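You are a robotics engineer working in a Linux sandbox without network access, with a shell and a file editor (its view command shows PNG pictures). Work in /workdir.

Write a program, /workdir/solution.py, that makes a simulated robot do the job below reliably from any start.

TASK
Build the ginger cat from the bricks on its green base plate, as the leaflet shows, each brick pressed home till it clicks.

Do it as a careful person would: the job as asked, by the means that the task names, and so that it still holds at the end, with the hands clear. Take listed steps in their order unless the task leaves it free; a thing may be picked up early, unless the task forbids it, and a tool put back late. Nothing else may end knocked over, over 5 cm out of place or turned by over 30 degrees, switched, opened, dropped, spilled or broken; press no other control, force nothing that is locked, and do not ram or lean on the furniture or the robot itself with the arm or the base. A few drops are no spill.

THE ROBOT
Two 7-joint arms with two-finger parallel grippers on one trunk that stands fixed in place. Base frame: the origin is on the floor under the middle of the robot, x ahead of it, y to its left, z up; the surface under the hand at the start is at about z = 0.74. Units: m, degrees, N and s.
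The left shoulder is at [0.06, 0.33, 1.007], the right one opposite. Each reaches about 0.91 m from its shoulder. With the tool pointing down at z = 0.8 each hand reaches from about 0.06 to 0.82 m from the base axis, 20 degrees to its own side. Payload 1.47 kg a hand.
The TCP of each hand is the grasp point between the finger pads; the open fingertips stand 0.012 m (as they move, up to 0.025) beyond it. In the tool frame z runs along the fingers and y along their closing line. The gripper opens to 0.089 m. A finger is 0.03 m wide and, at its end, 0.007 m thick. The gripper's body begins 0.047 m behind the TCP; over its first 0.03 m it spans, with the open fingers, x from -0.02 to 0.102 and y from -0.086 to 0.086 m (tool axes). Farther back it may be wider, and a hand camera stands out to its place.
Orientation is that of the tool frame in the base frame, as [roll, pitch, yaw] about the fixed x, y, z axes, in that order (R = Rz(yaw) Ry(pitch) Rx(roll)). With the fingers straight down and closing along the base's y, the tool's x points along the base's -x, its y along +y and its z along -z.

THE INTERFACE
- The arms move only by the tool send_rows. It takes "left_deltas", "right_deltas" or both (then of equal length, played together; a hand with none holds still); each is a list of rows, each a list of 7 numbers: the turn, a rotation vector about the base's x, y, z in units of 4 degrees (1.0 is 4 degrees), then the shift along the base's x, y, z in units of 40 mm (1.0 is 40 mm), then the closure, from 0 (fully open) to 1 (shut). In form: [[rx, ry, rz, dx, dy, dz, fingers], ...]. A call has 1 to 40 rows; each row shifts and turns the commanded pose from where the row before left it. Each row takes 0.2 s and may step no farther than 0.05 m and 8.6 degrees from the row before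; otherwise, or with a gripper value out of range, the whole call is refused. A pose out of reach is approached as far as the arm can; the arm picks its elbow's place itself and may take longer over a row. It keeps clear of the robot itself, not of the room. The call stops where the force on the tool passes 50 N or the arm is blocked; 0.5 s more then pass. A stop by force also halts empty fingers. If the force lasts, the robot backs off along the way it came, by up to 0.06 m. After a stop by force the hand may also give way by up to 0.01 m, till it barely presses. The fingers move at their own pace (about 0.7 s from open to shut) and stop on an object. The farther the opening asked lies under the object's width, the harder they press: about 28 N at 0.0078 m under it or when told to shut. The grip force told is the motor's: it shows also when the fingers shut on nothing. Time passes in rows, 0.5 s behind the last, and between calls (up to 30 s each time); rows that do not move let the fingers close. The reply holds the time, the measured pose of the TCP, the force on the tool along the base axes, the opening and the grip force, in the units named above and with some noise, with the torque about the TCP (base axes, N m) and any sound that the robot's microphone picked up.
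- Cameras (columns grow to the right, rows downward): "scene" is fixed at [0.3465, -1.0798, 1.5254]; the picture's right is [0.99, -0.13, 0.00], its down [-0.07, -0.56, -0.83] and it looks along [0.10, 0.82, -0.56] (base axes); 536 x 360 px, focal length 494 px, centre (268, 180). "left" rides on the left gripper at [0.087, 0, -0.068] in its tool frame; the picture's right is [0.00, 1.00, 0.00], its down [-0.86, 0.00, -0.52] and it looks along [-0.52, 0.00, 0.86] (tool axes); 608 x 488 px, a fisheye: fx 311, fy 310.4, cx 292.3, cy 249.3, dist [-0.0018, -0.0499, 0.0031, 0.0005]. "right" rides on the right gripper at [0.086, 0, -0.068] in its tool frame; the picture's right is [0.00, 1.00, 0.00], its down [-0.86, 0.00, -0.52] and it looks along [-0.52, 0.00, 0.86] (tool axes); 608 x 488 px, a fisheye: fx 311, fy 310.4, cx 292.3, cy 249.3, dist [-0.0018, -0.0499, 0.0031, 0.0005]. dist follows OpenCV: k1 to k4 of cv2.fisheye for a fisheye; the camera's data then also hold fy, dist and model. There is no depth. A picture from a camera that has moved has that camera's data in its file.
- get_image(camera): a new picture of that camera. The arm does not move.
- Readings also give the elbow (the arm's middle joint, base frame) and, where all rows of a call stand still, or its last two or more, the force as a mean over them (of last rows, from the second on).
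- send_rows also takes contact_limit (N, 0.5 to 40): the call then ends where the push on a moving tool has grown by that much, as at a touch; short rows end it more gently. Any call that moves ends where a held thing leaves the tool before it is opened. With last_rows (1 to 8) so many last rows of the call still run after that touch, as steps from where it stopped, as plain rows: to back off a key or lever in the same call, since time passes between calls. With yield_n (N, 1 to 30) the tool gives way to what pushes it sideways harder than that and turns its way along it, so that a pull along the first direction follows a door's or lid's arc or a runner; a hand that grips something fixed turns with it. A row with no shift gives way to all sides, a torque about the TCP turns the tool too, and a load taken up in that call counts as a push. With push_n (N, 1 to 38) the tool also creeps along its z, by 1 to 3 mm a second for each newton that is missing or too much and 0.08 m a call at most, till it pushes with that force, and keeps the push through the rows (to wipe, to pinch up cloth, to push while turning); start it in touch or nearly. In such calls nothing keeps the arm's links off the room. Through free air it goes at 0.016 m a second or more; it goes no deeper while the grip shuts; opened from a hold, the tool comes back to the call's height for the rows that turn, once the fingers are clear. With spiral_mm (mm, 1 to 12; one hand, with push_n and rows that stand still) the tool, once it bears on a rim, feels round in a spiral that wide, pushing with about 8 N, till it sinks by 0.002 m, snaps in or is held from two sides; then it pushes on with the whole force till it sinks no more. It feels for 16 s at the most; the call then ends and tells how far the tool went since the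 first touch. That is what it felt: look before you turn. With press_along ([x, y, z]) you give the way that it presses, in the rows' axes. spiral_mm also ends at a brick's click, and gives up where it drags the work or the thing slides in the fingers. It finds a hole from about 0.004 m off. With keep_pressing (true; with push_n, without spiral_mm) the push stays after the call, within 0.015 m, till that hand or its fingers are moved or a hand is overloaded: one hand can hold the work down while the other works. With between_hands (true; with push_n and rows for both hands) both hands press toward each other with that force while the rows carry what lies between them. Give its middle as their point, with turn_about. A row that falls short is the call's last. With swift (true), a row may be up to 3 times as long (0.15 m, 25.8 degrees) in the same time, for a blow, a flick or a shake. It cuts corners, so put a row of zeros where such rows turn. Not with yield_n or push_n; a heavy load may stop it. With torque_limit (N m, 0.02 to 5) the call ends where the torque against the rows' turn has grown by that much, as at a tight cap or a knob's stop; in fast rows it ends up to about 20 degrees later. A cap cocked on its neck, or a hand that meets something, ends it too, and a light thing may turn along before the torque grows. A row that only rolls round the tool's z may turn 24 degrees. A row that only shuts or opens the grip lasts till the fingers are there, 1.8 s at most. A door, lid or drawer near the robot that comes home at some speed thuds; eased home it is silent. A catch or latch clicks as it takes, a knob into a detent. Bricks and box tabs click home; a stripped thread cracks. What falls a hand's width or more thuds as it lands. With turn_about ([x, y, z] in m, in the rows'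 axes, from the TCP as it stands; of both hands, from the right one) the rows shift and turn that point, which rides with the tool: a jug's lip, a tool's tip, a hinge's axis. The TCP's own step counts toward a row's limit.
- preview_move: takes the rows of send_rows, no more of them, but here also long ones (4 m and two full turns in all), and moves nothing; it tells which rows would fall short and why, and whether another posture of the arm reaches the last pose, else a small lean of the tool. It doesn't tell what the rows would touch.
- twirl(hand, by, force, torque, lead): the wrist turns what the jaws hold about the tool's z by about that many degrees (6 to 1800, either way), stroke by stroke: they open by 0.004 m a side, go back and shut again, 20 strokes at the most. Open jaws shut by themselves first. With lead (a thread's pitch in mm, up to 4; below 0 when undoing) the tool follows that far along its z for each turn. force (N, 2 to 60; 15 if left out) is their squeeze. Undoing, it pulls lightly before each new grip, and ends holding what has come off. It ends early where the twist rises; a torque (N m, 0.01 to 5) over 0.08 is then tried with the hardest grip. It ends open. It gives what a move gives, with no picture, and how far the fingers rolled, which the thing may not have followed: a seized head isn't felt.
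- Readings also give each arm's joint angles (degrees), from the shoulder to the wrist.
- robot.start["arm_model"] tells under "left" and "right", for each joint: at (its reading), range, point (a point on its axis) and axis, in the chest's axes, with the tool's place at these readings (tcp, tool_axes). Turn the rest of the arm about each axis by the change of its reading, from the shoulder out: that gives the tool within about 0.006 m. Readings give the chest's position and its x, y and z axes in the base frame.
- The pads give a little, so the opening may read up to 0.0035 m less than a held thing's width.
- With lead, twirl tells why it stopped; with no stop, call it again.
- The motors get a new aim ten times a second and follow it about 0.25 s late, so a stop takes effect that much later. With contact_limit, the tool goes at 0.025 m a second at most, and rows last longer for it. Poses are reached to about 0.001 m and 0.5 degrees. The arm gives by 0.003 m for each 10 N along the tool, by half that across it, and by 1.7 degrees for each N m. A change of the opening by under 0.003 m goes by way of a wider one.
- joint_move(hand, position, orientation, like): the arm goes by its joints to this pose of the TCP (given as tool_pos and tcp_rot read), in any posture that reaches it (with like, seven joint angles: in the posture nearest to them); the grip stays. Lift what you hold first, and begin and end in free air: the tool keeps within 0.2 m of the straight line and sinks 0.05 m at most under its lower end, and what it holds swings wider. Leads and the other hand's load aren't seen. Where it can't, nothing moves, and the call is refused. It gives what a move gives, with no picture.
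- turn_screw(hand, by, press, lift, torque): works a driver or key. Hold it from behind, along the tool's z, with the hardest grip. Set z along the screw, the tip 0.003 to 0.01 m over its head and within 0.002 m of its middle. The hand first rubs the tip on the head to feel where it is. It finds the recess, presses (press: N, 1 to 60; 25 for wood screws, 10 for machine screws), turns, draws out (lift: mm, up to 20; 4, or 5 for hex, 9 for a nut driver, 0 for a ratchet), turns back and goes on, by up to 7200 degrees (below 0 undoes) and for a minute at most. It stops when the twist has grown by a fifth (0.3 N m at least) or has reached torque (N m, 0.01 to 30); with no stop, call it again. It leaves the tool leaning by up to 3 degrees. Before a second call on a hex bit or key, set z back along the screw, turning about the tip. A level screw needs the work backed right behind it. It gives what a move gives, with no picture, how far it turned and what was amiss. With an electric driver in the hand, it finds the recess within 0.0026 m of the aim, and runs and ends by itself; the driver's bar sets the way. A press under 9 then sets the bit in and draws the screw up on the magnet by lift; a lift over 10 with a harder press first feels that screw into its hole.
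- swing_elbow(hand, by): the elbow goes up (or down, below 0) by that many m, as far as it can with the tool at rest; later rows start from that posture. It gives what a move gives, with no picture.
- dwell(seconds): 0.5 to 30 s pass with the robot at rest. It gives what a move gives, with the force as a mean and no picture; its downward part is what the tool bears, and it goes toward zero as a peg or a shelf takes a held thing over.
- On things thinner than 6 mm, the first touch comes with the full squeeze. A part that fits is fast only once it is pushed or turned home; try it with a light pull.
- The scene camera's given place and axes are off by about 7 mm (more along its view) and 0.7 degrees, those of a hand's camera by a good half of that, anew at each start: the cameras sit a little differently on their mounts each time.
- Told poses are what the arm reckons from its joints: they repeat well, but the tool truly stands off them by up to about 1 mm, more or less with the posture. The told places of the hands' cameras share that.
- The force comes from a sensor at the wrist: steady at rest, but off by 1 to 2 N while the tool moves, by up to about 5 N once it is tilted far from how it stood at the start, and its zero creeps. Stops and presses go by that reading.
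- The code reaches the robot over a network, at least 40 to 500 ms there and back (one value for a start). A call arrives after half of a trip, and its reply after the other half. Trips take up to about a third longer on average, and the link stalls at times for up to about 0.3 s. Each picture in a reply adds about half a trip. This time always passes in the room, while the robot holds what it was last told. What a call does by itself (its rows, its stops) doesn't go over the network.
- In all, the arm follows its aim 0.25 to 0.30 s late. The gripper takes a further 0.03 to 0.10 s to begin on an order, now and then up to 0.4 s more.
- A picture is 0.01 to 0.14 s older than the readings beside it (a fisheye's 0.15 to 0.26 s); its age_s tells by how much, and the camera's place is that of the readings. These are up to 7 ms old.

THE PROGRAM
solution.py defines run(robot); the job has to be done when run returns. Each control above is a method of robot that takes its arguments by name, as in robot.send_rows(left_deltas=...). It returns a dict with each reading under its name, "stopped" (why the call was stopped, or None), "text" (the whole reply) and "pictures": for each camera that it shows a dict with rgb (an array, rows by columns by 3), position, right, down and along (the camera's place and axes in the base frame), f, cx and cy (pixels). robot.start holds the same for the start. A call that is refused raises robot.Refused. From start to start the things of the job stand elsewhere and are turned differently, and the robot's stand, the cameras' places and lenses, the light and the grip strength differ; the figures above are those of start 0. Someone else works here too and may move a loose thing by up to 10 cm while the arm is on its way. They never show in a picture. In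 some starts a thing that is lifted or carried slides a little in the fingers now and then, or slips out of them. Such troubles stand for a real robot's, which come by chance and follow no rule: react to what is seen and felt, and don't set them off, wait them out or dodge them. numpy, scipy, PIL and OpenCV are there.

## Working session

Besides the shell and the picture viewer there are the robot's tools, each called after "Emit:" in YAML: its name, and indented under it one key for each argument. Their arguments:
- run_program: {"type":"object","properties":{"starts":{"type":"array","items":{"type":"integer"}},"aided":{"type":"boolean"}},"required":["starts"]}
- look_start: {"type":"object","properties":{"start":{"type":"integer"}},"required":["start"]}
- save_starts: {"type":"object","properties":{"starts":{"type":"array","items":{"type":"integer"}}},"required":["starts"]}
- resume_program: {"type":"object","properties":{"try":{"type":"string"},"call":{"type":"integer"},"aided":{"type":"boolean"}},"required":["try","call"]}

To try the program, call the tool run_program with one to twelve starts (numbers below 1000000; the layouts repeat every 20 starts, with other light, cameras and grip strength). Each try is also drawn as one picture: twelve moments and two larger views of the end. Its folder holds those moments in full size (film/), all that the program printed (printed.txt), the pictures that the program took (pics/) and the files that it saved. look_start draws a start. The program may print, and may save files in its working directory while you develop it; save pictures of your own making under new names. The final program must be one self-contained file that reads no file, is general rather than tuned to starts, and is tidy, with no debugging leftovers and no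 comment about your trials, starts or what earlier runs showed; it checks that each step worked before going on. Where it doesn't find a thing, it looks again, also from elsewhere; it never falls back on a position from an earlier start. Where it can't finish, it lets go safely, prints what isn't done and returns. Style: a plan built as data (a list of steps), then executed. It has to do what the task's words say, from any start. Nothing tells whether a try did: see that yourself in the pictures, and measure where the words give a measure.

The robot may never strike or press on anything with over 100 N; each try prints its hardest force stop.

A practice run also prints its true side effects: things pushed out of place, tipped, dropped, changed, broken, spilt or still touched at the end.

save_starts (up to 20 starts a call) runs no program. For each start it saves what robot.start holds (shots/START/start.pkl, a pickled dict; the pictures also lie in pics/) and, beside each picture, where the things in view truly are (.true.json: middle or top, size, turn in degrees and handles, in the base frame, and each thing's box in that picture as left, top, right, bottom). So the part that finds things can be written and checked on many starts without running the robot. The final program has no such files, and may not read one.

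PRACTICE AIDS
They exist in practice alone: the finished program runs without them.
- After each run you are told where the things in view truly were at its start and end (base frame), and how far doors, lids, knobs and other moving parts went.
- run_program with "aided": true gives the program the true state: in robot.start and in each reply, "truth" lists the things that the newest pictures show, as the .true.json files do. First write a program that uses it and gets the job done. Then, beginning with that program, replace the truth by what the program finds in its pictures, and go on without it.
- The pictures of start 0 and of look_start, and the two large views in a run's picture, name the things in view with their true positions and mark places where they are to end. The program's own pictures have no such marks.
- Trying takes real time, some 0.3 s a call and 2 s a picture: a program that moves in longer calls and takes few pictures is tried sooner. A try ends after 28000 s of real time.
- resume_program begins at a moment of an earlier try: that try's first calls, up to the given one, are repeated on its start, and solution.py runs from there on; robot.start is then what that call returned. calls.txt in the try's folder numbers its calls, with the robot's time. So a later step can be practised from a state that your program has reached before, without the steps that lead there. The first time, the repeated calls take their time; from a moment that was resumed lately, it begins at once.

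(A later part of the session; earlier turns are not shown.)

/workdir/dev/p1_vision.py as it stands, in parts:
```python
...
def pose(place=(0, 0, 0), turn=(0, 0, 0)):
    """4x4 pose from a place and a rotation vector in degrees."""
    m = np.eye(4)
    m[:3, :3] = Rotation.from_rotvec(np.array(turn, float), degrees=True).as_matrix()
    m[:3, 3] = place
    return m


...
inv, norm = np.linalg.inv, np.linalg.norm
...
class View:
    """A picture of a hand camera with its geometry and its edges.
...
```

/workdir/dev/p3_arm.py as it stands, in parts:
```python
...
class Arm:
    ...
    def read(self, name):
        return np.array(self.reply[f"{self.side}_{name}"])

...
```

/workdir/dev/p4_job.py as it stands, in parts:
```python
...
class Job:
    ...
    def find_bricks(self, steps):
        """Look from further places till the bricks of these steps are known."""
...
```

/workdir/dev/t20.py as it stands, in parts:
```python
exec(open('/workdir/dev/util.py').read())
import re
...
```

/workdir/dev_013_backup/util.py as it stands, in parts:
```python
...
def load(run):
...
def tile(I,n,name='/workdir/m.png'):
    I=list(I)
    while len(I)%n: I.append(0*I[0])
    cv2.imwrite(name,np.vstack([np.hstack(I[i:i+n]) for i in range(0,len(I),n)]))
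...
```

Emit:
run_program:
  starts: [444,446,447,450,452,454,457,458,459,442,440,441]

```text
start 444: the program ran to its end; ended at 1000 s after 600 calls; force stops 0; side effects: none; picture: runs/027_start444/film.png
truly, at the start (base frame, m): green base plate middle [0.488, -0.043, 0.745], turned -70.0 degrees; white two-by-two brick middle [0.448, 0.078, 0.752], turned 49.0 degrees; white two-by-two brick middle [0.288, -0.186, 0.752], turned -83.0 degrees; orange two-by-two brick middle [0.372, -0.114, 0.752], turned -66.0 degrees; orange two-by-two brick middle [0.378, 0.056, 0.752], turned 52.0 degrees; orange two-by-six brick middle [0.356, 0.276, 0.752], turned 174.0 degrees; orange two-by-two brick middle [0.37, -0.271, 0.752], turned -168.0 degrees; brown two-by-two brick middle [0.493, -0.167, 0.752], turned -73.0 degrees; white two-by-two brick middle [0.245, 0.153, 0.752], turned 73.0 degrees; orange two-by-two brick middle [0.394, -0.395, 0.752], turned 70.0 degrees; red two-by-two building plate middle [0.457, 0.242, 0.745], turned -8.0 degrees; brown two-by-two brick middle [0.498, 0.152, 0.752], turned 112.0 degrees; white two-by-four brick middle [0.478, -0.321, 0.752], turned -143.0 degrees; light green one-by-two brick middle [0.388, -0.005, 0.752], turned -44.0 degrees; orange two-by-two brick middle [0.227, -0.066, 0.752], turned 114.0 degrees; light green one-by-two brick middle [0.27, 0.057, 0.752], turned -98.0 degrees
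truly, at the end (base frame, m): green base plate middle [0.485, -0.045, 0.745], turned -72.0 degrees; white two-by-two brick middle [0.495, -0.075, 0.816], turned -72.0 degrees; white two-by-two brick middle [0.495, -0.075, 0.758], turned 108.0 degrees; orange two-by-two brick middle [0.47, 0.001, 0.835], turned 108.0 degrees; orange two-by-two brick middle [0.495, -0.075, 0.861], turned -72.0 degrees; orange two-by-six brick middle [0.485, -0.045, 0.796], turned 108.0 degrees; orange two-by-two brick middle [0.475, -0.014, 0.777], turned 18.0 degrees; brown two-by-two brick middle [0.485, -0.045, 0.816], turned 108.0 degrees; white two-by-two brick middle [0.475, -0.014, 0.758], turned -72.0 degrees; orange two-by-two brick middle [0.475, -0.014, 0.816], turned 18.0 degrees; brown two-by-two brick middle [0.47, 0.001, 0.854], turned -163.0 degrees; white two-by-four brick middle [0.495, -0.075, 0.841], turned -72.0 degrees; light green one-by-two brick middle [0.487, -0.052, 0.86], turned -162.0 degrees; orange two-by-two brick middle [0.495, -0.075, 0.777], turned -73.0 degrees; light green one-by-two brick middle [0.502, -0.098, 0.861], turned -162.0 degrees; orange two-by-two sloped brick middle [0.49, -0.06, 0.88], turned -72.0 degrees
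white 2x4 of panel 7: the fingers did not close on the brick's sides
white 2x4 of panel 7: the brick is not where it was seen
The cat is built, and every brick has clicked home.

start 446: the program ran to its end; ended at 982 s after 543 calls; force stops 0; side effects: none; picture: runs/027_start446/film.png
truly, at the start (base frame, m): green base plate middle [0.587, 0.013, 0.745], turned 18.0 degrees; white two-by-two brick middle [0.351, -0.237, 0.752], turned -159.0 degrees; white two-by-two brick middle [0.616, -0.226, 0.752], turned -97.0 degrees; orange two-by-two brick middle [0.517, 0.403, 0.752], turned 136.0 degrees; orange two-by-two brick middle [0.52, -0.137, 0.752], turned -99.0 degrees; orange two-by-six brick middle [0.675, 0.316, 0.752], turned 143.0 degrees; orange two-by-two brick middle [0.396, 0.013, 0.752], turned 146.0 degrees; brown two-by-two brick middle [0.431, -0.06, 0.752], turned -33.0 degrees; white two-by-two brick middle [0.372, 0.295, 0.752], turned -89.0 degrees; orange two-by-two brick middle [0.339, 0.077, 0.752], turned 43.0 degrees; red two-by-two building plate middle [0.562, 0.224, 0.745], turned 0.0 degrees; brown two-by-two brick middle [0.43, 0.342, 0.752], turned 106.0 degrees; white two-by-four brick middle [0.546, -0.322, 0.752], turned -83.0 degrees; light green one-by-two brick middle [0.642, 0.173, 0.752], turned -158.0 degrees; orange two-by-two brick middle [0.403, 0.09, 0.752], turned 73.0 degrees; light green one-by-two brick middle [0.478, -0.188, 0.752], turned 2.0 degrees
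truly, at the end (base frame, m): green base plate middle [0.578, 0.016, 0.745], turned 18.0 degrees; white two-by-two brick middle [0.548, 0.006, 0.758], turned -72.0 degrees; orange two-by-two brick middle [0.624, 0.031, 0.835], turned -162.0 degrees; orange two-by-six brick middle [0.578, 0.016, 0.797], turned -162.0 degrees; orange two-by-two brick middle [0.609, 0.026, 0.816], turned 18.0 degrees; brown two-by-two brick middle [0.624, 0.031, 0.854], turned 108.0 degrees; white two-by-two brick middle [0.609, 0.026, 0.758], turned 18.0 degrees; brown two-by-two brick middle [0.578, 0.016, 0.816], turned -72.0 degrees; white two-by-four brick middle [0.548, 0.006, 0.841], turned 18.0 degrees; light green one-by-two brick middle [0.571, 0.013, 0.86], turned 108.0 degrees; orange two-by-two brick middle [0.609, 0.026, 0.777], turned -162.0 degrees; light green one-by-two brick middle [0.525, -0.002, 0.861], turned 108.0 degrees; orange two-by-two sloped brick middle [0.533, 0.001, 0.88], turned 18.0 degrees; orange two-by-two sloped brick middle [0.563, 0.011, 0.88], turned -162.0 degrees; white round brick middle [0.624, 0.031, 0.873], turned 108.0 degrees
white 2x2 of panel 5: the brick is not where it was seen
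The cat is built, and every brick has clicked home.

start 447: the program ran to its end; ended at 1042 s after 552 calls; force stops 0; side effects: none; picture: runs/027_start447/film.png
truly, at the start (base frame, m): green base plate middle [0.528, -0.075, 0.745], turned 15.0 degrees; white two-by-two brick middle [0.441, -0.353, 0.752], turned -169.0 degrees; white two-by-two brick middle [0.639, -0.299, 0.752], turned -40.0 degrees; orange two-by-two brick middle [0.582, 0.244, 0.752], turned 0.0 degrees; orange two-by-two brick middle [0.537, 0.072, 0.752], turned 22.0 degrees; orange two-by-six brick middle [0.398, 0.238, 0.752], turned 121.0 degrees; orange two-by-two brick middle [0.354, -0.278, 0.752], turned -9.0 degrees; brown two-by-two brick middle [0.459, -0.216, 0.752], turned -111.0 degrees; white two-by-two brick middle [0.449, 0.086, 0.752], turned 151.0 degrees; orange two-by-two brick middle [0.64, -0.016, 0.752], turned -133.0 degrees; red two-by-two building plate middle [0.619, 0.096, 0.745], turned 53.0 degrees; brown two-by-two brick middle [0.327, 0.111, 0.752], turned -110.0 degrees; white two-by-four brick middle [0.624, -0.208, 0.752], turned -33.0 degrees; light green one-by-two brick middle [0.475, 0.153, 0.752], turned 66.0 degrees; orange two-by-two brick middle [0.36, -0.048, 0.752], turned -173.0 degrees; light green one-by-two brick middle [0.596, 0.186, 0.752], turned 155.0 degrees
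truly, at the end (base frame, m): green base plate middle [0.524, -0.076, 0.745], turned 16.0 degrees; white two-by-two brick middle [0.493, -0.084, 0.758], turned -74.0 degrees; white two-by-two brick middle [0.493, -0.084, 0.816], turned 16.0 degrees; orange two-by-two brick middle [0.555, -0.067, 0.816], turned -74.0 degrees; orange two-by-two brick middle [0.571, -0.063, 0.835], turned -164.0 degrees; orange two-by-six brick middle [0.524, -0.076, 0.797], turned -164.0 degrees; orange two-by-two brick middle [0.493, -0.084, 0.777], turned 106.0 degrees; brown two-by-two brick middle [0.524, -0.076, 0.816], turned 16.0 degrees; white two-by-two brick middle [0.555, -0.067, 0.758], turned -74.0 degrees; orange two-by-two brick middle [0.494, -0.084, 0.861], turned -164.0 degrees; brown two-by-two brick middle [0.571, -0.063, 0.854], turned -74.0 degrees; white two-by-four brick middle [0.494, -0.084, 0.841], turned 16.0 degrees; light green one-by-two brick middle [0.471, -0.091, 0.861], turned 106.0 degrees; orange two-by-two brick middle [0.555, -0.067, 0.777], turned -164.0 degrees; light green one-by-two brick middle [0.517, -0.078, 0.86], turned -74.0 degrees; orange two-by-two sloped brick middle [0.478, -0.089, 0.88], turned 16.0 degrees
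white 2x2 of panel 2: the brick is not where it was seen
lime 1x2 of panel 8: the brick is not where it was seen
lime 1x2 of panel 8: the brick is not where it was seen
The cat is built, and every brick has clicked home.

start 450: the program ran to its end; ended at 969 s after 551 calls; force stops 0; side effects: none; picture: runs/027_start450/film.png
truly, at the start (base frame, m): green base plate middle [0.421, 0.058, 0.745], turned -99.0 degrees; white two-by-two brick middle [0.528, 0.068, 0.752], turned -61.0 degrees; white two-by-two brick middle [0.469, -0.395, 0.752], turned 44.0 degrees; orange two-by-two brick middle [0.464, -0.108, 0.752], turned -160.0 degrees; orange two-by-two brick middle [0.576, -0.194, 0.752], turned 149.0 degrees; orange two-by-six brick middle [0.746, 0.176, 0.752], turned 20.0 degrees; orange two-by-two brick middle [0.7, -0.075, 0.752], turned -37.0 degrees; brown two-by-two brick middle [0.669, -0.298, 0.752], turned -130.0 degrees; white two-by-two brick middle [0.517, 0.374, 0.752], turned 162.0 degrees; orange two-by-two brick middle [0.52, -0.036, 0.752], turned 130.0 degrees; red two-by-two building plate middle [0.587, 0.258, 0.745], turned 72.0 degrees; brown two-by-two brick middle [0.427, 0.282, 0.752], turned -55.0 degrees; white two-by-four brick middle [0.59, -0.092, 0.752], turned -65.0 degrees; light green one-by-two brick middle [0.705, 0.252, 0.752], turned -71.0 degrees; orange two-by-two brick middle [0.615, 0.138, 0.752], turned -176.0 degrees; light green one-by-two brick middle [0.651, 0.008, 0.752], turned 45.0 degrees
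truly, at the end (base frame, m): green base plate middle [0.418, 0.056, 0.745], turned -101.0 degrees; brown two-by-two brick middle [0.409, 0.009, 0.854], turned -101.0 degrees; orange two-by-two brick middle [0.412, 0.025, 0.816], turned 169.0 degrees; brown two-by-two brick middle [0.418, 0.056, 0.816], turned -11.0 degrees; white two-by-four brick middle [0.425, 0.088, 0.841], turned -101.0 degrees; light green one-by-two brick middle [0.42, 0.064, 0.86], turned 169.0 degrees; orange two-by-two sloped brick middle [0.422, 0.072, 0.88], turned 79.0 degrees; orange two-by-two sloped brick middle [0.428, 0.103, 0.88], turned -101.0 degrees; white round brick middle [0.409, 0.009, 0.874], turned 170.0 degrees
white 2x2 of panel 2: the brick is not where it was seen
The cat is built, and every brick has clicked home.

start 452: the program ran to its end; ended at 962 s after 541 calls; force stops 0; side effects: none; picture: runs/027_start452/film.png
truly, at the start (base frame, m): green base plate middle [0.512, -0.235, 0.745], turned 99.0 degrees; white two-by-two brick middle [0.565, -0.398, 0.752], turned -110.0 degrees; white two-by-two brick middle [0.507, -0.397, 0.752], turned 95.0 degrees; orange two-by-two brick middle [0.472, 0.127, 0.752], turned -33.0 degrees; orange two-by-two brick middle [0.321, -0.221, 0.752], turned -146.0 degrees; orange two-by-six brick middle [0.446, 0.207, 0.752], turned -142.0 degrees; orange two-by-two brick middle [0.413, -0.117, 0.752], turned 177.0 degrees; brown two-by-two brick middle [0.379, -0.347, 0.752], turned 4.0 degrees; white two-by-two brick middle [0.331, 0.053, 0.752], turned 17.0 degrees; orange two-by-two brick middle [0.238, -0.207, 0.752], turned -41.0 degrees; red two-by-two building plate middle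 [0.307, 0.198, 0.745], turned -37.0 degrees; brown two-by-two brick middle [0.397, 0.052, 0.752], turned -172.0 degrees; white two-by-four brick middle [0.403, -0.252, 0.752], turned -10.0 degrees; light green one-by-two brick middle [0.547, 0.018, 0.752], turned -116.0 degrees; orange two-by-two brick middle [0.455, 0.034, 0.752], turned 169.0 degrees; light green one-by-two brick middle [0.465, -0.105, 0.752], turned 76.0 degrees
truly, at the end (base frame, m): green base plate middle [0.507, -0.24, 0.745], turned 98.0 degrees; white two-by-two brick middle [0.511, -0.271, 0.816], turned -82.0 degrees; white two-by-two brick middle [0.511, -0.271, 0.758], turned 8.0 degrees; orange two-by-two brick middle [0.511, -0.271, 0.861], turned -172.0 degrees; orange two-by-two brick middle [0.502, -0.208, 0.777], turned 7.0 degrees; orange two-by-six brick middle [0.507, -0.24, 0.797], turned -82.0 degrees; orange two-by-two brick middle [0.503, -0.208, 0.816], turned 98.0 degrees; brown two-by-two brick middle [0.507, -0.24, 0.816], turned -82.0 degrees; white two-by-two brick middle [0.502, -0.208, 0.758], turned 97.0 degrees; orange two-by-two brick middle [0.511, -0.271, 0.777], turned 98.0 degrees; red two-by-two building plate middle [0.511, -0.271, 0.829], turned 98.0 degrees; brown two-by-two brick middle [0.5, -0.192, 0.854], turned 98.0 degrees; white two-by-four brick middle [0.511, -0.271, 0.841], turned -82.0 degrees; light green one-by-two brick middle [0.514, -0.295, 0.861], turned 8.0 degrees; orange two-by-two brick middle [0.5, -0.192, 0.835], turned 98.0 degrees; light green one-by-two brick middle [0.508, -0.247, 0.861], turned 8.0 degrees
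The cat is built, and every brick has clicked home.

start 454: the program ran to its end; ended at 1248 s after 601 calls; force stops 0; side effects: none; picture: runs/027_start454/film.png
truly, at the start (base frame, m): green base plate middle [0.575, 0.111, 0.745], turned 56.0 degrees; white two-by-two brick middle [0.459, -0.02, 0.752], turned -68.0 degrees; white two-by-two brick middle [0.514, -0.088, 0.752], turned -58.0 degrees; orange two-by-two brick middle [0.637, 0.355, 0.752], turned -113.0 degrees; orange two-by-two brick middle [0.352, -0.277, 0.752], turned -170.0 degrees; orange two-by-six brick middle [0.732, 0.274, 0.752], turned -41.0 degrees; orange two-by-two brick middle [0.628, -0.157, 0.752], turned -73.0 degrees; brown two-by-two brick middle [0.567, -0.07, 0.752], turned -177.0 degrees; white two-by-two brick middle [0.443, 0.205, 0.752], turned 11.0 degrees; orange two-by-two brick middle [0.704, 0.126, 0.752], turned 141.0 degrees; red two-by-two building plate middle [0.334, 0.044, 0.745], turned 106.0 degrees; brown two-by-two brick middle [0.582, 0.256, 0.752], turned -21.0 degrees; white two-by-four brick middle [0.384, -0.156, 0.752], turned -8.0 degrees; light green one-by-two brick middle [0.645, 0.235, 0.752], turned -31.0 degrees; orange two-by-two brick middle [0.43, 0.048, 0.752], turned -130.0 degrees; light green one-by-two brick middle [0.51, 0.334, 0.752], turned -86.0 degrees
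truly, at the end (base frame, m): green base plate middle [0.566, 0.115, 0.745], turned 56.0 degrees; white two-by-two brick middle [0.584, 0.142, 0.758], turned 146.0 degrees; white two-by-two brick middle [0.548, 0.089, 0.816], turned -34.0 degrees; orange two-by-two brick middle [0.584, 0.142, 0.816], turned 146.0 degrees; orange two-by-two brick middle [0.548, 0.089, 0.777], turned -34.0 degrees; orange two-by-six brick middle [0.566, 0.115, 0.797], turned -124.0 degrees; orange two-by-two brick middle [0.548, 0.089, 0.861], turned -124.0 degrees; brown two-by-two brick middle [0.593, 0.155, 0.854], turned 56.0 degrees; white two-by-two brick middle [0.548, 0.089, 0.758], turned 56.0 degrees; orange two-by-two brick middle [0.593, 0.155, 0.835], turned -34.0 degrees; brown two-by-two brick middle [0.566, 0.115, 0.816], turned -124.0 degrees; white two-by-four brick middle [0.548, 0.089, 0.841], turned 56.0 degrees; light green one-by-two brick middle [0.561, 0.109, 0.86], turned 146.0 degrees; orange two-by-two brick middle [0.584, 0.142, 0.777], turned 146.0 degrees; light green one-by-two brick middle [0.534, 0.069, 0.861], turned -34.0 degrees; orange two-by-two sloped brick middle [0.539, 0.076, 0.88], turned 56.0 degrees
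orange 2x2 of panel 3: the brick slipped out of the fingers
The cat is built, and every brick has clicked home.

start 457: the program ran to its end; ended at 1001 s after 598 calls; force stops 0; side effects: none; picture: runs/027_start457/film.png
truly, at the start (base frame, m): green base plate middle [0.401, -0.043, 0.745], turned -92.0 degrees; white two-by-two brick middle [0.47, -0.144, 0.752], turned 71.0 degrees; white two-by-two brick middle [0.559, -0.2, 0.752], turned -47.0 degrees; orange two-by-two brick middle [0.344, 0.249, 0.752], turned 79.0 degrees; orange two-by-two brick middle [0.483, -0.391, 0.752], turned -108.0 degrees; orange two-by-six brick middle [0.624, 0.185, 0.752], turned -99.0 degrees; orange two-by-two brick middle [0.266, -0.213, 0.752], turned -138.0 degrees; brown two-by-two brick middle [0.385, -0.353, 0.752], turned -101.0 degrees; white two-by-two brick middle [0.253, -0.021, 0.752], turned -107.0 degrees; orange two-by-two brick middle [0.342, 0.087, 0.752], turned 136.0 degrees; red two-by-two building plate middle [0.402, 0.108, 0.745], turned -28.0 degrees; brown two-by-two brick middle [0.425, 0.227, 0.752], turned 151.0 degrees; white two-by-four brick middle [0.46, -0.245, 0.752], turned -175.0 degrees; light green one-by-two brick middle [0.247, 0.305, 0.752], turned 89.0 degrees; orange two-by-two brick middle [0.597, 0.051, 0.752], turned 142.0 degrees; light green one-by-two brick middle [0.356, -0.208, 0.752], turned -178.0 degrees
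truly, at the end (base frame, m): green base plate middle [0.391, -0.043, 0.745], turned -93.0 degrees; orange two-by-two brick middle [0.394, 0.005, 0.835], turned 87.0 degrees; orange two-by-six brick middle [0.391, -0.043, 0.797], turned 87.0 degrees; brown two-by-two brick middle [0.391, -0.043, 0.816], turned 87.0 degrees; brown two-by-two brick middle [0.394, 0.005, 0.854], turned -3.0 degrees; white two-by-four brick middle [0.39, -0.075, 0.841], turned -93.0 degrees; light green one-by-two brick middle [0.391, -0.051, 0.861], turned 177.0 degrees; orange two-by-two brick middle [0.39, -0.075, 0.861], turned 87.0 degrees; light green one-by-two brick middle [0.388, -0.099, 0.861], turned -3.0 degrees; orange two-by-two sloped brick middle [0.389, -0.091, 0.88], turned 87.0 degrees; orange two-by-two sloped brick middle [0.391, -0.059, 0.88], turned -93.0 degrees; white round brick middle [0.394, 0.005, 0.873], turned -93.0 degrees
The cat is built, and every brick has clicked home.

start 458: the program ran to its end; ended at 1015 s after 605 calls; force stops 0; side effects: none; picture: runs/027_start458/film.png
truly, at the start (base frame, m): green base plate middle [0.598, -0.184, 0.745], turned -9.0 degrees; white two-by-two brick middle [0.528, -0.04, 0.752], turned 146.0 degrees; white two-by-two brick middle [0.382, -0.192, 0.752], turned -93.0 degrees; orange two-by-two brick middle [0.351, 0.095, 0.752], turned 173.0 degrees; orange two-by-two brick middle [0.371, -0.044, 0.752], turned 88.0 degrees; orange two-by-six brick middle [0.657, 0.333, 0.752], turned 7.0 degrees; orange two-by-two brick middle [0.565, -0.312, 0.752], turned -43.0 degrees; brown two-by-two brick middle [0.485, -0.162, 0.752], turned -171.0 degrees; white two-by-two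 brick middle [0.418, 0.129, 0.752], turned -171.0 degrees; orange two-by-two brick middle [0.363, -0.119, 0.752], turned -1.0 degrees; red two-by-two building plate middle [0.355, 0.264, 0.745], turned 10.0 degrees; brown two-by-two brick middle [0.43, 0.056, 0.752], turned 175.0 degrees; white two-by-four brick middle [0.419, 0.205, 0.752], turned 18.0 degrees; light green one-by-two brick middle [0.5, 0.32, 0.752], turned 81.0 degrees; orange two-by-two brick middle [0.541, 0.047, 0.752], turned -37.0 degrees; light green one-by-two brick middle [0.351, 0.191, 0.752], turned 131.0 degrees
truly, at the end (base frame, m): green base plate middle [0.587, -0.193, 0.745], turned -10.0 degrees; white two-by-two brick middle [0.618, -0.199, 0.758], turned 170.0 degrees; white two-by-two brick middle [0.555, -0.188, 0.758], turned -10.0 degrees; orange two-by-two brick middle [0.634, -0.202, 0.835], turned 170.0 degrees; orange two-by-two brick middle [0.618, -0.199, 0.777], turned -100.0 degrees; orange two-by-six brick middle [0.587, -0.193, 0.797], turned 170.0 degrees; orange two-by-two brick middle [0.618, -0.199, 0.816], turned 170.0 degrees; brown two-by-two brick middle [0.634, -0.202, 0.854], turned -10.0 degrees; white two-by-two brick middle [0.555, -0.188, 0.816], turned -10.0 degrees; orange two-by-two brick middle [0.555, -0.188, 0.777], turned -100.0 degrees; red two-by-two building plate middle [0.555, -0.188, 0.829], turned 170.0 degrees; brown two-by-two brick middle [0.587, -0.193, 0.816], turned -10.0 degrees; white two-by-four brick middle [0.555, -0.188, 0.841], turned -10.0 degrees; light green one-by-two brick middle [0.579, -0.192, 0.86], turned -100.0 degrees; orange two-by-two brick middle [0.555, -0.188, 0.861], turned 170.0 degrees; light green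 one-by-two brick middle [0.532, -0.184, 0.861], turned 80.0 degrees
The cat is built, and every brick has clicked home.

start 459: the program ran to its end; ended at 1215 s after 584 calls; force stops 0; side effects: none; picture: runs/027_start459/film.png
truly, at the start (base frame, m): green base plate middle [0.512, 0.008, 0.745], turned 177.0 degrees; white two-by-two brick middle [0.615, -0.106, 0.752], turned -93.0 degrees; white two-by-two brick middle [0.351, -0.158, 0.752], turned 129.0 degrees; orange two-by-two brick middle [0.532, 0.302, 0.752], turned -91.0 degrees; orange two-by-two brick middle [0.526, -0.244, 0.752], turned 106.0 degrees; orange two-by-six brick middle [0.661, -0.039, 0.752], turned -20.0 degrees; orange two-by-two brick middle [0.608, -0.217, 0.752], turned -38.0 degrees; brown two-by-two brick middle [0.478, -0.314, 0.752], turned -164.0 degrees; white two-by-two brick middle [0.699, 0.121, 0.752], turned 129.0 degrees; orange two-by-two brick middle [0.419, -0.166, 0.752], turned -176.0 degrees; red two-by-two building plate middle [0.477, -0.143, 0.745], turned -10.0 degrees; brown two-by-two brick middle [0.585, 0.112, 0.752], turned 41.0 degrees; white two-by-four brick middle [0.404, -0.253, 0.752], turned -9.0 degrees; light green one-by-two brick middle [0.446, 0.148, 0.752], turned -71.0 degrees; orange two-by-two brick middle [0.357, 0.05, 0.752], turned -117.0 degrees; light green one-by-two brick middle [0.423, 0.443, 0.752], turned -126.0 degrees
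truly, at the end (base frame, m): green base plate middle [0.508, 0.007, 0.745], turned 176.0 degrees; white two-by-two brick middle [0.54, 0.005, 0.758], turned -4.0 degrees; orange two-by-two brick middle [0.54, 0.005, 0.816], turned 176.0 degrees; orange two-by-two brick middle [0.556, 0.004, 0.835], turned 176.0 degrees; orange two-by-six brick middle [0.508, 0.007, 0.797], turned -4.0 degrees; orange two-by-two brick middle [0.477, 0.009, 0.861], turned 86.0 degrees; brown two-by-two brick middle [0.508, 0.007, 0.816], turned -4.0 degrees; white two-by-two brick middle [0.477, 0.009, 0.816], turned -94.0 degrees; brown two-by-two brick middle [0.556, 0.004, 0.854], turned 86.0 degrees; white two-by-four brick middle [0.477, 0.009, 0.841], turned -4.0 degrees; light green one-by-two brick middle [0.501, 0.008, 0.861], turned 86.0 degrees; orange two-by-two brick middle [0.54, 0.005, 0.777], turned -4.0 degrees; light green one-by-two brick middle [0.453, 0.011, 0.861], turned -94.0 degrees; orange two-by-two sloped brick middle [0.493, 0.008, 0.88], turned 176.0 degrees; orange two-by-two sloped brick middle [0.461, 0.01, 0.88], turned -4.0 degrees; white round brick middle [0.556, 0.004, 0.873], turned -94.0 degrees
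white 2x2 of panel 2: the brick is not where it was seen
lime 1x2 of panel 8: the brick is not where it was seen
The cat is built, and every brick has clicked home.

start 442: the program ran to its end; ended at 1142 s after 673 calls; force stops 0; side effects: none; picture: runs/027_start442/film.png
truly, at the start (base frame, m): green base plate middle [0.439, -0.045, 0.745], turned -99.0 degrees; white two-by-two brick middle [0.4, -0.425, 0.752], turned 180.0 degrees; white two-by-two brick middle [0.242, 0.029, 0.752], turned -50.0 degrees; orange two-by-two brick middle [0.279, 0.232, 0.752], turned 11.0 degrees; orange two-by-two brick middle [0.306, -0.024, 0.752], turned -165.0 degrees; orange two-by-six brick middle [0.388, 0.315, 0.752], turned -104.0 degrees; orange two-by-two brick middle [0.233, -0.142, 0.752], turned -46.0 degrees; brown two-by-two brick middle [0.456, -0.205, 0.752], turned -178.0 degrees; white two-by-two brick middle [0.251, 0.144, 0.752], turned -45.0 degrees; orange two-by-two brick middle [0.373, -0.29, 0.752], turned 63.0 degrees; red two-by-two building plate middle [0.618, 0.158, 0.745], turned -102.0 degrees; brown two-by-two brick middle [0.617, 0.02, 0.752], turned -18.0 degrees; white two-by-four brick middle [0.508, 0.068, 0.752], turned 25.0 degrees; light green one-by-two brick middle [0.431, 0.142, 0.752], turned 16.0 degrees; orange two-by-two brick middle [0.287, 0.086, 0.752], turned -175.0 degrees; light green one-by-two brick middle [0.513, 0.361, 0.752], turned 85.0 degrees
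truly, at the end (base frame, m): green base plate middle [0.434, -0.044, 0.745], turned -102.0 degrees; brown two-by-two brick middle [0.434, -0.044, 0.816], turned -12.0 degrees; orange two-by-two brick middle [0.44, -0.013, 0.816], turned -102.0 degrees; brown two-by-two brick middle [0.443, 0.003, 0.854], turned 168.0 degrees; white two-by-four brick middle [0.427, -0.076, 0.841], turned 78.0 degrees; light green one-by-two brick middle [0.432, -0.052, 0.861], turned -12.0 degrees; orange two-by-two brick middle [0.443, 0.003, 0.835], turned 78.0 degrees; orange two-by-two sloped brick middle [0.43, -0.06, 0.88], turned -102.0 degrees; orange two-by-two sloped brick middle [0.424, -0.092, 0.88], turned 78.0 degrees; white round brick middle [0.443, 0.003, 0.873], turned 168.0 degrees
orange 2x2 of panel 8: a joint of the model came loose
The cat is built, and every brick has clicked home.

start 440: the program ran to its end; ended at 1018 s after 585 calls; force stops 0; side effects: none; picture: runs/027_start440/film.png
truly, at the start (base frame, m): green base plate middle [0.507, 0.084, 0.745], turned -26.0 degrees; white two-by-two brick middle [0.682, -0.082, 0.752], turned 154.0 degrees; white two-by-two brick middle [0.482, -0.03, 0.752], turned -72.0 degrees; orange two-by-two brick middle [0.58, -0.051, 0.752], turned 125.0 degrees; orange two-by-two brick middle [0.397, -0.263, 0.752], turned -73.0 degrees; orange two-by-six brick middle [0.497, 0.226, 0.752], turned -8.0 degrees; orange two-by-two brick middle [0.364, -0.324, 0.752], turned 156.0 degrees; brown two-by-two brick middle [0.371, -0.137, 0.752], turned -129.0 degrees; white two-by-two brick middle [0.376, 0.123, 0.752], turned -57.0 degrees; orange two-by-two brick middle [0.694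, 0.128, 0.752], turned -176.0 degrees; red two-by-two building plate middle [0.6, 0.321, 0.745], turned 149.0 degrees; brown two-by-two brick middle [0.407, 0.265, 0.752], turned -173.0 degrees; white two-by-four brick middle [0.52, -0.125, 0.752], turned 121.0 degrees; light green one-by-two brick middle [0.335, 0.275, 0.752], turned -17.0 degrees; orange two-by-two brick middle [0.61, 0.238, 0.752], turned 25.0 degrees; light green one-by-two brick middle [0.699, 0.009, 0.752], turned -172.0 degrees
truly, at the end (base frame, m): green base plate middle [0.507, 0.084, 0.745], turned -26.0 degrees; white two-by-two brick middle [0.478, 0.099, 0.816], turned 154.0 degrees; white two-by-two brick middle [0.535, 0.07, 0.758], turned 64.0 degrees; orange two-by-two brick middle [0.55, 0.063, 0.835], turned -116.0 degrees; orange two-by-two brick middle [0.535, 0.07, 0.777], turned -26.0 degrees; orange two-by-six brick middle [0.507, 0.084, 0.797], turned -26.0 degrees; orange two-by-two brick middle [0.478, 0.098, 0.777], turned -116.0 degrees; brown two-by-two brick middle [0.55, 0.063, 0.854], turned -116.0 degrees; white two-by-two brick middle [0.478, 0.098, 0.758], turned 64.0 degrees; orange two-by-two brick middle [0.478, 0.098, 0.861], turned 64.0 degrees; brown two-by-two brick middle [0.507, 0.084, 0.816], turned 64.0 degrees; white two-by-four brick middle [0.478, 0.098, 0.841], turned 154.0 degrees; light green one-by-two brick middle [0.456, 0.109, 0.861], turned 64.0 degrees; orange two-by-two brick middle [0.535, 0.07, 0.816], turned -116.0 degrees; light green one-by-two brick middle [0.5, 0.088, 0.86], turned 64.0 degrees; orange two-by-two sloped brick middle [0.492, 0.091, 0.88], turned 154.0 degrees
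red flat of panel 6: the brick is not where it was seen
red flat of panel 6: the brick is not where it was seen
lime 1x2 of panel 8: the brick is not where it was seen
orange slope of panel 9: the brick is not where it was seen
orange slope of panel 9: the brick is not where it was seen
The cat is built, and every brick has clicked home.

start 441: the program ran to its end; ended at 1127 s after 617 calls; force stops 0; side effects: none; picture: runs/027_start441/film.png
truly, at the start (base frame, m): green base plate middle [0.573, -0.074, 0.745], turned -90.0 degrees; white two-by-two brick middle [0.669, -0.151, 0.752], turned 50.0 degrees; white two-by-two brick middle [0.526, -0.427, 0.752], turned 157.0 degrees; orange two-by-two brick middle [0.435, 0.15, 0.752], turned 72.0 degrees; orange two-by-two brick middle [0.559, -0.305, 0.752], turned -117.0 degrees; orange two-by-six brick middle [0.618, 0.213, 0.752], turned 134.0 degrees; orange two-by-two brick middle [0.434, 0.047, 0.752], turned 153.0 degrees; brown two-by-two brick middle [0.678, -0.062, 0.752], turned 14.0 degrees; white two-by-two brick middle [0.38, 0.151, 0.752], turned -171.0 degrees; orange two-by-two brick middle [0.576, 0.027, 0.752], turned 74.0 degrees; red two-by-two building plate middle [0.674, 0.115, 0.745], turned 159.0 degrees; brown two-by-two brick middle [0.521, 0.218, 0.752], turned -76.0 degrees; white two-by-four brick middle [0.477, -0.085, 0.752], turned 100.0 degrees; light green one-by-two brick middle [0.711, 0.017, 0.752], turned 68.0 degrees; orange two-by-two brick middle [0.419, -0.119, 0.752], turned -149.0 degrees; light green one-by-two brick middle [0.507, 0.085, 0.752], turned -133.0 degrees
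truly, at the end (base frame, m): green base plate middle [0.566, -0.078, 0.745], turned -92.0 degrees; white two-by-two brick middle [0.566, -0.11, 0.816], turned 178.0 degrees; white two-by-two brick middle [0.565, -0.11, 0.758], turned -2.0 degrees; orange two-by-two brick middle [0.567, -0.046, 0.816], turned 178.0 degrees; orange two-by-six brick middle [0.566, -0.078, 0.796], turned 88.0 degrees; orange two-by-two brick middle [0.568, -0.03, 0.835], turned -2.0 degrees; brown two-by-two brick middle [0.568, -0.03, 0.854], turned 178.0 degrees; brown two-by-two brick middle [0.566, -0.078, 0.816], turned 178.0 degrees; white two-by-four brick middle [0.566, -0.11, 0.841], turned -91.0 degrees; orange two-by-two brick middle [0.565, -0.11, 0.777], turned -92.0 degrees; light green one-by-two brick middle [0.565, -0.134, 0.861], turned 178.0 degrees; orange two-by-two sloped brick middle [0.565, -0.126, 0.88], turned 88.0 degrees; orange two-by-two sloped brick middle [0.566, -0.094, 0.88], turned -92.0 degrees; white round brick middle [0.568, -0.029, 0.873], turned -2.0 degrees
The cat is built, and every brick has clicked home.
```

```bash
cd /workdir; cp solution.py keep/solution_027_final.py; cp dev/p[1-4]_*.py keep/; ls runs/027_start444 runs/027_start444/film | head -40; cat dev/ends.py; python dev/ends.py 027
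```

```text
runs/027_start444:
calls.txt
film
film.png
pics
printed.txt
solution.py

runs/027_start444/film:
00_0s.png
01_26s.png
02_84s.png
03_134s.png
04_167s.png
05_242s.png
06_302s.png
07_422s.png
08_527s.png
09_654s.png
10_903s.png
11_1000s.png
import sys,glob,cv2,numpy as np
I=[]
for d in sorted(glob.glob(f'/workdir/runs/{sys.argv[1]}_*')):
    f=sorted(glob.glob(d+'/pics/*.png'),key=lambda p:int(p.split('/')[-1].split('_')[0]))[-1]
    im=cv2.resize(cv2.imread(f)[20:420,100:500],(270,270),interpolation=cv2.INTER_AREA)
    cv2.putText(im,d.split('start')[-1],(4,20),0,.7,(0,0,255),2); I.append(im)
while len(I)%4 and len(I)>4: I.append(0*I[0])
cv2.imwrite('/workdir/m.png',np.vstack([np.hstack(I[i:i+4]) for i in range(0,len(I),4)]))
```

View /workdir/m.png

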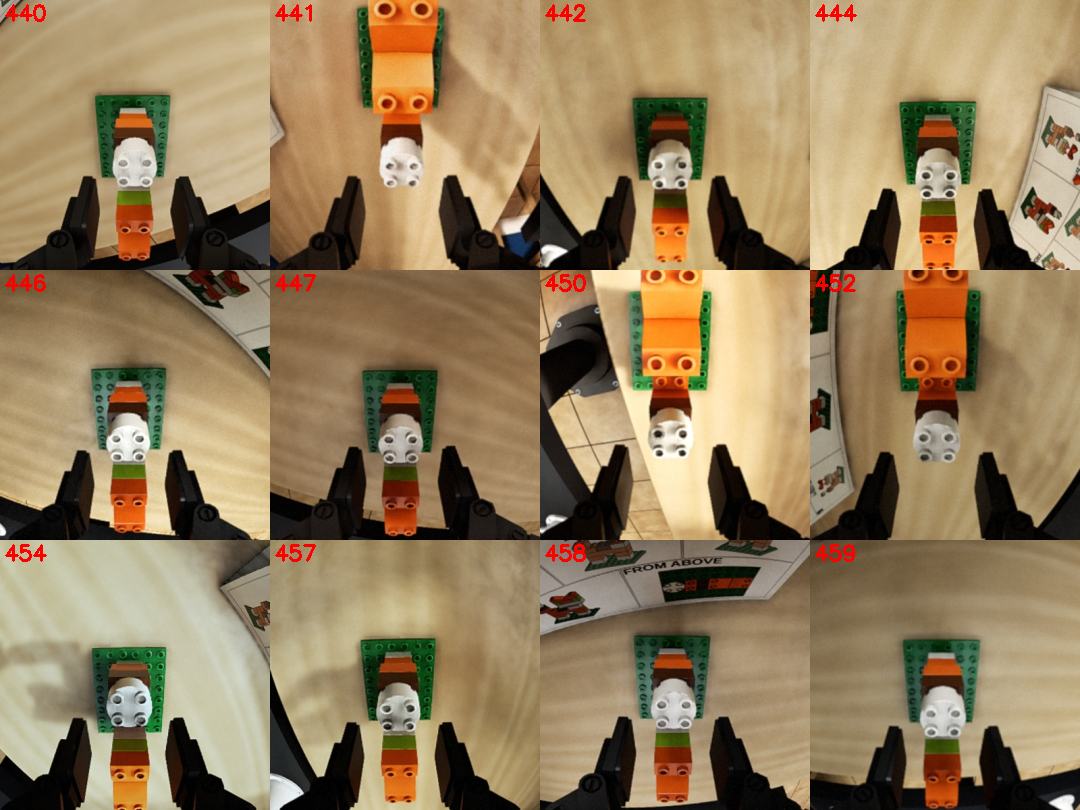

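View /workdir/runs/027_start446/film.png

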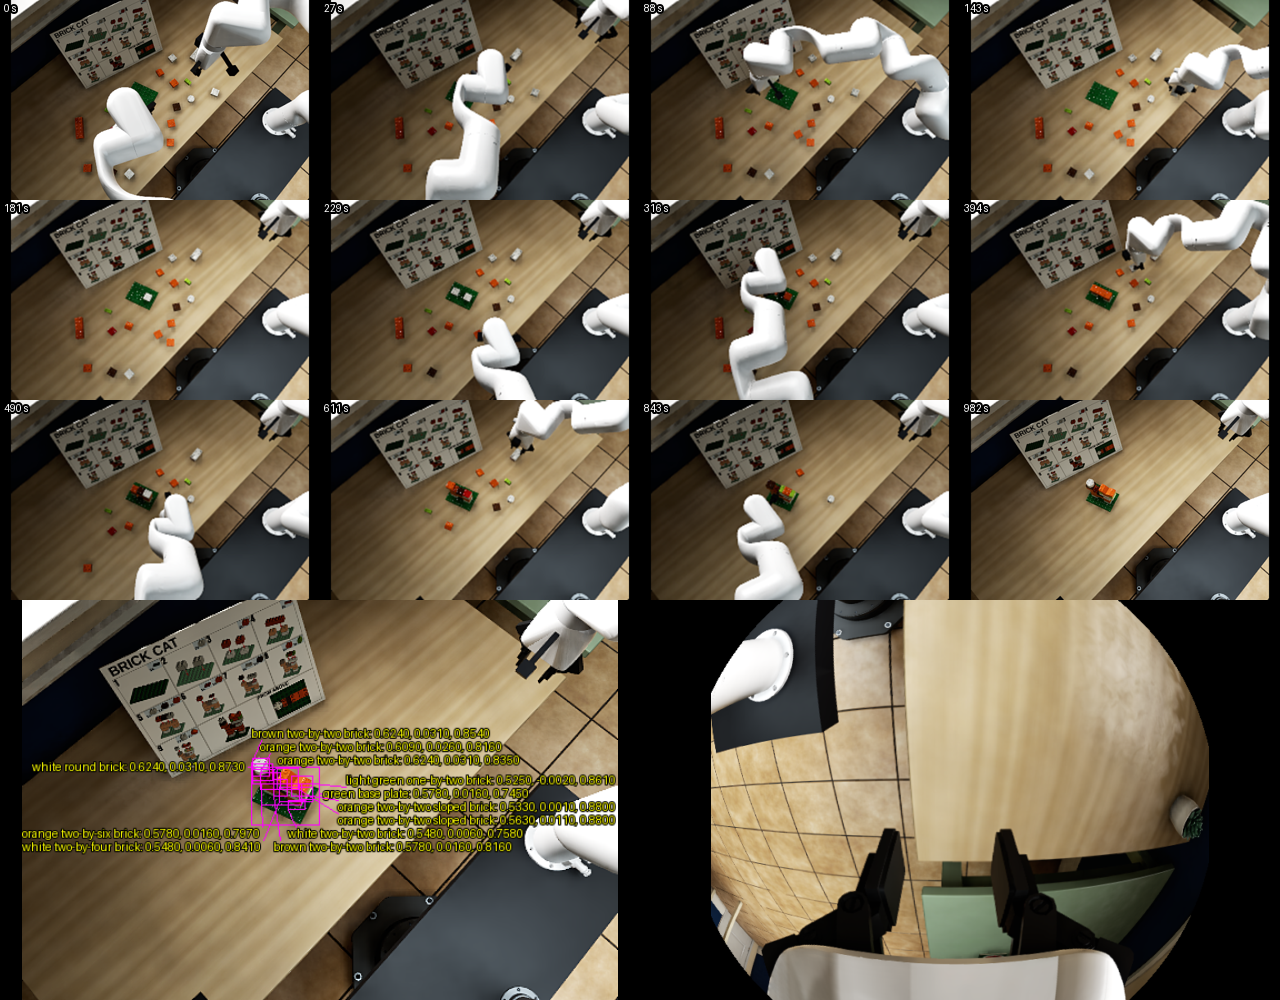

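```bash
cd /workdir; head -c 900 runs/027_start440/calls.txt; echo; ls runs/027_start440/pics | wc -l; ls runs/027_start440/pics | head -6; cat runs/027_start440/pics/$(ls runs/027_start440/pics | grep json | sed -n 30p); echo; cat dev/util.py; cat dev/devtail.py
```

```text
1 3.2 s send_rows
2 5.3 s joint_move
3 8.6 s send_rows
4 10.0 s joint_move
5 14.3 s send_rows
6 14.4 s get_image
7 17.1 s send_rows
8 17.2 s get_image
9 19.9 s send_rows
10 20.0 s get_image
11 22.3 s send_rows
12 26.6 s send_rows
13 26.7 s get_image
14 29.2 s send_rows
15 29.3 s get_image
16 31.8 s send_rows
17 32.0 s get_image
18 61.5 s send_rows
19 61.6 s get_image
20 65.8 s send_rows
21 65.9 s get_image
22 70.3 s send_rows
23 70.3 s get_image
24 74.7 s send_rows
25 74.8 s get_image
26 80.9 s send_rows
27 82.4 s joint_move
28 87.5 s send_rows
29 88.7 s swing_elbow
30 89.7 s send_rows
31 89.8 s get_image
32 94.2 s send_rows
33 94.2 s get_image
34 98.5 s send_rows
35 98.6 s get_image
36 103.2 s send_rows
37 103.3 s get_image
38 138.2 s send_rows
39 140.4 s joint_move
40 140.5 s preview_move
41 144.9 s send_rows
42 145.0 s get_image
43 150.9 s send_rows
44 154.1 s send_rows
45 155.3 s sen
228
000_left.json
000_left.png
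000_right.json
000_right.png
000_scene.json
000_scene.png
{"position": [0.5555, 0.0632, 0.8805], "right": [-0.43, -0.9028, 0.0025], "down": [-0.7742, 0.3702, 0.5134], "along": [-0.4645, 0.2188, -0.8582], "f": 311.0, "cx": 292.3, "cy": 249.3, "fy": 310.4, "dist": [-0.0018, -0.0499, 0.0031, 0.0005], "model": "fisheye", "age_s": 0.217}
import sys,glob,pickle,time
sys.path.insert(0,'/workdir/dev')
for f in sorted(glob.glob('/workdir/dev/p[0-9]_*.py')): exec(compile(open(f).read(),f,'exec'))
def toolpose(read,h):
    return pose(read[h+'_tool_pos'],Rotation.from_euler('xyz',read[h+'_tcp_rot'],degrees=True).as_rotvec(degrees=True))
def mkview(l,mount=None):
    h=l['hand']; return View(l['pic'],toolpose(l['read'],h),l['read'][h+'_opening'],l.get('mount',np.eye(4)) if mount is None else mount)
def load(run):
    L=pickle.load(open(f'/workdir/runs/{run}/log.pkl','rb'))
    for l in L:
        if l['pic']['rgb'].ndim<3: l['pic']['rgb']=cv2.imdecode(l['pic']['rgb'],1)
    if run.startswith('008'):
        Ms=pickle.load(open('/workdir/dev/mounts.pkl','rb'))[int(run[9:])][0]
        for l in L:
            p=l['pic']; l.update(plate=None,built=0,mount=inv(toolpose(l['read'],l['hand']))@pose(p['position'],Rotation.from_matrix(np.array([p[k] for k in ('right','down','along')]).T).as_rotvec(degrees=True))@Ms[l['hand']])
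    if 'mount' in L[0] and norm(L[0]['mount'][:3,3])<.02:
        import os
        f=f'/workdir/runs/{run}/mounts.pkl'
        if not os.path.exists(f):
            out={}
            for h in ('left','right'):
                ls=[l for l in L if l['hand']==h and norm(l['mount'][:3,3])==0][-7:]; p=ls[0]['pic']
                M=inv(toolpose(ls[0]['read'],h))@pose(p['position'],Rotation.from_matrix(np.array([p[k] for k in ('right','down','along')]).T).as_rotvec(degrees=True))
                S=[(v,Table().note_plate(v,rough=True)) for v in (mkview(l,M) for l in ls)]; S=[s for s in S if s[1] is not None]
                S=[(v,p if p[:3,0]@S[0][1][:3,0]>0 else p@upright(0,0,0,180)) for v,p in S]
                out[h]=fit_mount(M,*zip(*S))[0]
            pickle.dump(out,open(f,'wb'))
        out=pickle.load(open(f,'rb'))
        for l in L: l['mount']=out[l['hand']]
    return L
def trace(*a):
    if VERB: print(*a)
VERB=0
def draw(view,sets,box=None,z=3):
    im=cv2.resize(view.rgb[...,::-1],None,fx=z,fy=z,interpolation=cv2.INTER_CUBIC)
    for k,(edges,place) in enumerate(sets):
        for p in view.project(apply(place,edges[:,0])):
            cv2.circle(im,tuple(np.round(((p+.5)*z-.5)*16).astype(int).tolist()),16 if z>1.5 else 8,[(255,0,255),(255,255,0),(255,0,0)][k%3],-1,cv2.LINE_AA,4)
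    if box is not None:
        im=cv2.copyMakeBorder(im,200*z,200*z,200*z,200*z,cv2.BORDER_CONSTANT)
        x0,y0,x1,y1=[(int(b)+200)*z for b in box]; im=im[y0:y1,x0:x1].copy()
    return im
def around(view,p,r):
    u,v=view.project(p).astype(int); return (u-r,v-r,u+r,v+r)
def tile(I,n,name='/workdir/m.png'):
    I=list(I)
    while len(I)%n: I.append(0*I[0])
    cv2.imwrite(name,np.vstack([np.hstack(I[i:i+n]) for i in range(0,len(I),n)]))
NAMES={'two-by-two brick':'2x2','two-by-four':'2x4','two-by-six':'2x6','one-by-two':'1x2','building plate':'flat','sloped':'slope','round':'round'}
def kind(t):
    c=t['name'].split()[0]; c='lime' if c=='light' else c
    return c,([v for k,v in NAMES.items() if k in t['name']] or ['plate'])[-1]
def tpose(t): return upright(*t['centre'][:2],t['foot_top_z'][0],t['yaw']+(90 if 'one-by' in t['name'] else 0))
np.set_printoptions(suppress=True,precision=3,linewidth=170)


import pickle, time, traceback
LOG, T0 = [], time.time()
def _f(v):
    if isinstance(v, (float, np.floating)) or (isinstance(v, np.ndarray) and v.ndim == 0): return f"{float(v):.3g}"
    if isinstance(v, np.ndarray): return "[" + " ".join(f"{x:.3f}" if abs(v).max() < 1.0 and v.size == 3 and v[2] > .7 and v[0] > .1 else f"{x:.2f}" for x in v.ravel()) + "]"
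    if isinstance(v, (list, tuple)): return "(" + " ".join(map(_f, v)) + ")"
    return str(v)
def trace(*a):
    if a[0] == "==": snapshot()
    with open("trace.txt", "a") as f: print(f"{NCALL[0]}/{len(LOG) - 1}", *map(_f, a), file=f)
NCALL, JOB = [0], []
def keep(arm, picture):
    t = JOB[0].table
    pic = dict(picture); pic["rgb"] = cv2.imencode(".png", picture["rgb"])[1]
    LOG.append(dict(tag=TAG[0], truth=TRUTH[0], hand=arm.side, pic=pic, read={k: v for k, v in arm.reply.items() if k not in ("pictures", "truth")}, mount=arm.mount,
                    held=arm.held, shape=arm.brick and arm.brick.shape, plate=t.plate, leaflet=t.leaflet, built=len(t.built), bricks=[(b.kind, b.place) for b in t.bricks], call=NCALL[0]))
def heard(arm):
    extra = [l[:150] for l in arm.reply["text"].splitlines() if not l.startswith(("left", "right", "chest", "clock"))]
    if extra or arm.reply["stopped"]: trace("   !", arm.side, extra, arm.read("tool_pos"), arm.read("contact_force"), arm.read("opening"))
def state(arm, unloaded, untwisted, tag):
    seat, held = arm.dev
    d = inv(seat) @ arm.tool @ held
    f, m = arm.read("contact_force") - unloaded, arm.read("moment") - untwisted
    c = apply(inv(arm.tool @ held), arm.tool[:3, 3] + (np.cross(EZ, m) - 0.028 * f) / max(f[2], 2))[:2] * 1000
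    extra = ("J", arm.read("joint angles").round().astype(int).tolist(), "t", arm.reply["clock"], int(time.time() - T0)) if tag == "hover" else () if tag == "edge" else ("F", f @ seat[:3, :3], "at", c.round().astype(int).tolist())
    trace("     .", tag, d[:3, 3] * 1000, turn_of(d), *extra)
STATES = {}
def snapshot():
    j = JOB[0]; t = j.table
    plain = lambda b: b and {k: v for k, v in vars(b).items() if k != "body"}
    STATES[NCALL[0]] = pickle.dumps(dict(home=j.ears.home, table={**vars(t), "built": len(t.built), "astray": t.astray and tuple(t.astray), "bricks": [plain(b) for b in t.bricks]},
        arms=[{**{k: v for k, v in vars(a).items() if k not in ("robot", "reply", "ears")}, "brick": plain(a.brick)} for a in j.arms]))
class Proxy:
    def __init__(self, robot): self._r = robot
    def __getattr__(self, name):
        if name not in ("start", "Refused"): NCALL[0] += 1
        if name == "get_image":
            def get(**k):
                r = self._r.get_image(**k); TRUTH[:] = [r.get("truth")]; return r
            return get
        return getattr(self._r, name)
TRUTH, TAG = [None], [""]
_run, _init = run, Job.__init__
def _i(self, robot): _init(self, robot); JOB.append(self)
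Job.__init__ = _i
def run(robot):
    try: _run(Proxy(robot))
    except Exception: print(traceback.format_exc()[-500:])
    finally:
        pickle.dump(STATES, open("states.pkl", "wb"))
        pickle.dump(LOG, open("log.pkl", "wb"))
        print("built", len(JOB[0].table.built), "calls", NCALL[0], "pics", len(LOG), "real", int(time.time() - T0), "cpu", int(time.process_time()))
```

```bash
cd /workdir; cat > dev/missed.py <<'E'
"""missed.py RUN_START ... : close-ups before a pick that were not followed by a grip -> m.png"""
import sys,json,glob
exec(open('/workdir/dev/util.py').read())
I=[]
for run in sys.argv[1:]:
    fs=sorted((f for f in glob.glob(f'/workdir/runs/{run}/pics/*.json') if 'scene' not in f),key=lambda p:int(p.split('/')[-1].split('_')[0]))
    P=[]
    for f in fs:
        p=json.load(open(f)); cam=pose(p['position'],Rotation.from_matrix(np.array([p[k] for k in ('right','down','along')]).T).as_rotvec(degrees=True))
        M=pose((0.087,0,-0.068),Rotation.from_matrix(np.array([[0,1,0],[-.857,0,-.515],[-.515,0,.857]]).T).as_rotvec(degrees=True))
        P.append((f,p,cam@inv(M),M))
    for i,(f,p,tool,M) in enumerate(P[:-1]):
        nxt=P[i+1][2]
        if 0.815<tool[2,3]<0.835 and nxt[2,3]>0.785 and P[i-1][2][2,3]>0.785 and norm((tool-nxt)[:2,3])>0.005 and norm((tool-P[i-1][2])[:2,3])>0.005:
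            p['rgb']=cv2.imread(f[:-4]+'png')[...,::-1].copy()
            v=View(p,tool,0.046,M); B=find_bricks(v,[])
            print(run[-3:],f.split('/')[-1],tool[:3,3].round(3),[(b.kind,((b.middle-tool[:3,3])[:2]*1000).round().tolist(),b.sure,round(b.agreement,2)) for b in B if norm((b.middle-tool[:3,3])[:2])<.11])
            im=cv2.resize(p['rgb'][20:420,92:492,::-1].copy(),(270,270),interpolation=cv2.INTER_AREA)
            cv2.putText(im,run[-3:]+':'+f.split('/')[-1][:3],(4,20),0,.6,(0,0,255),2); I.append(im)
tile(I,4)
E
OMP_NUM_THREADS=1 python dev/missed.py 027_start440 027_start447 027_start459 027_start446 027_start450 027_start444
```

```text
440 308_left.json [0.602 0.322 0.821] [(('red', 'flat'), [17.0, -66.0], True, 0.67)]
440 311_left.json [0.616 0.257 0.821] [(('red', 'flat'), [9.0, -30.0], True, 0.73)]
440 446_left.json [0.255 0.24  0.823] [(('orange', 'slope'), [89.0, -32.0], True, 0.56), (('lime', '1x2'), [79.0, 34.0], True, 0.61)]
440 539_right.json [ 0.239 -0.385  0.824] []
440 542_right.json [ 0.279 -0.208  0.824] []
447 084_right.json [ 0.555 -0.312  0.827] [(('white', '2x2'), [83.0, 10.0], True, 0.61), (('white', 'round'), [1.0, -3.0], True, 0.58)]
447 419_left.json [0.254 0.094 0.824] []
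447 425_left.json [0.278 0.145 0.823] []
459 088_right.json [ 0.615 -0.105  0.827] [(('orange', '2x6'), [45.0, 62.0], True, 0.53), (('white', '2x2'), [-65.0, 11.0], True, 0.65)]
459 454_left.json [0.252 0.241 0.823] []
446 212_right.json [ 0.616 -0.225  0.823] [(('lime', '1x2'), [-37.0, 21.0], True, 0.35), (('orange', '2x2'), [-5.0, 93.0], True, 0.32)]
450 054_left.json [0.518 0.374 0.826] [(('white', '2x2'), [26.0, -60.0], True, 0.62)]
```

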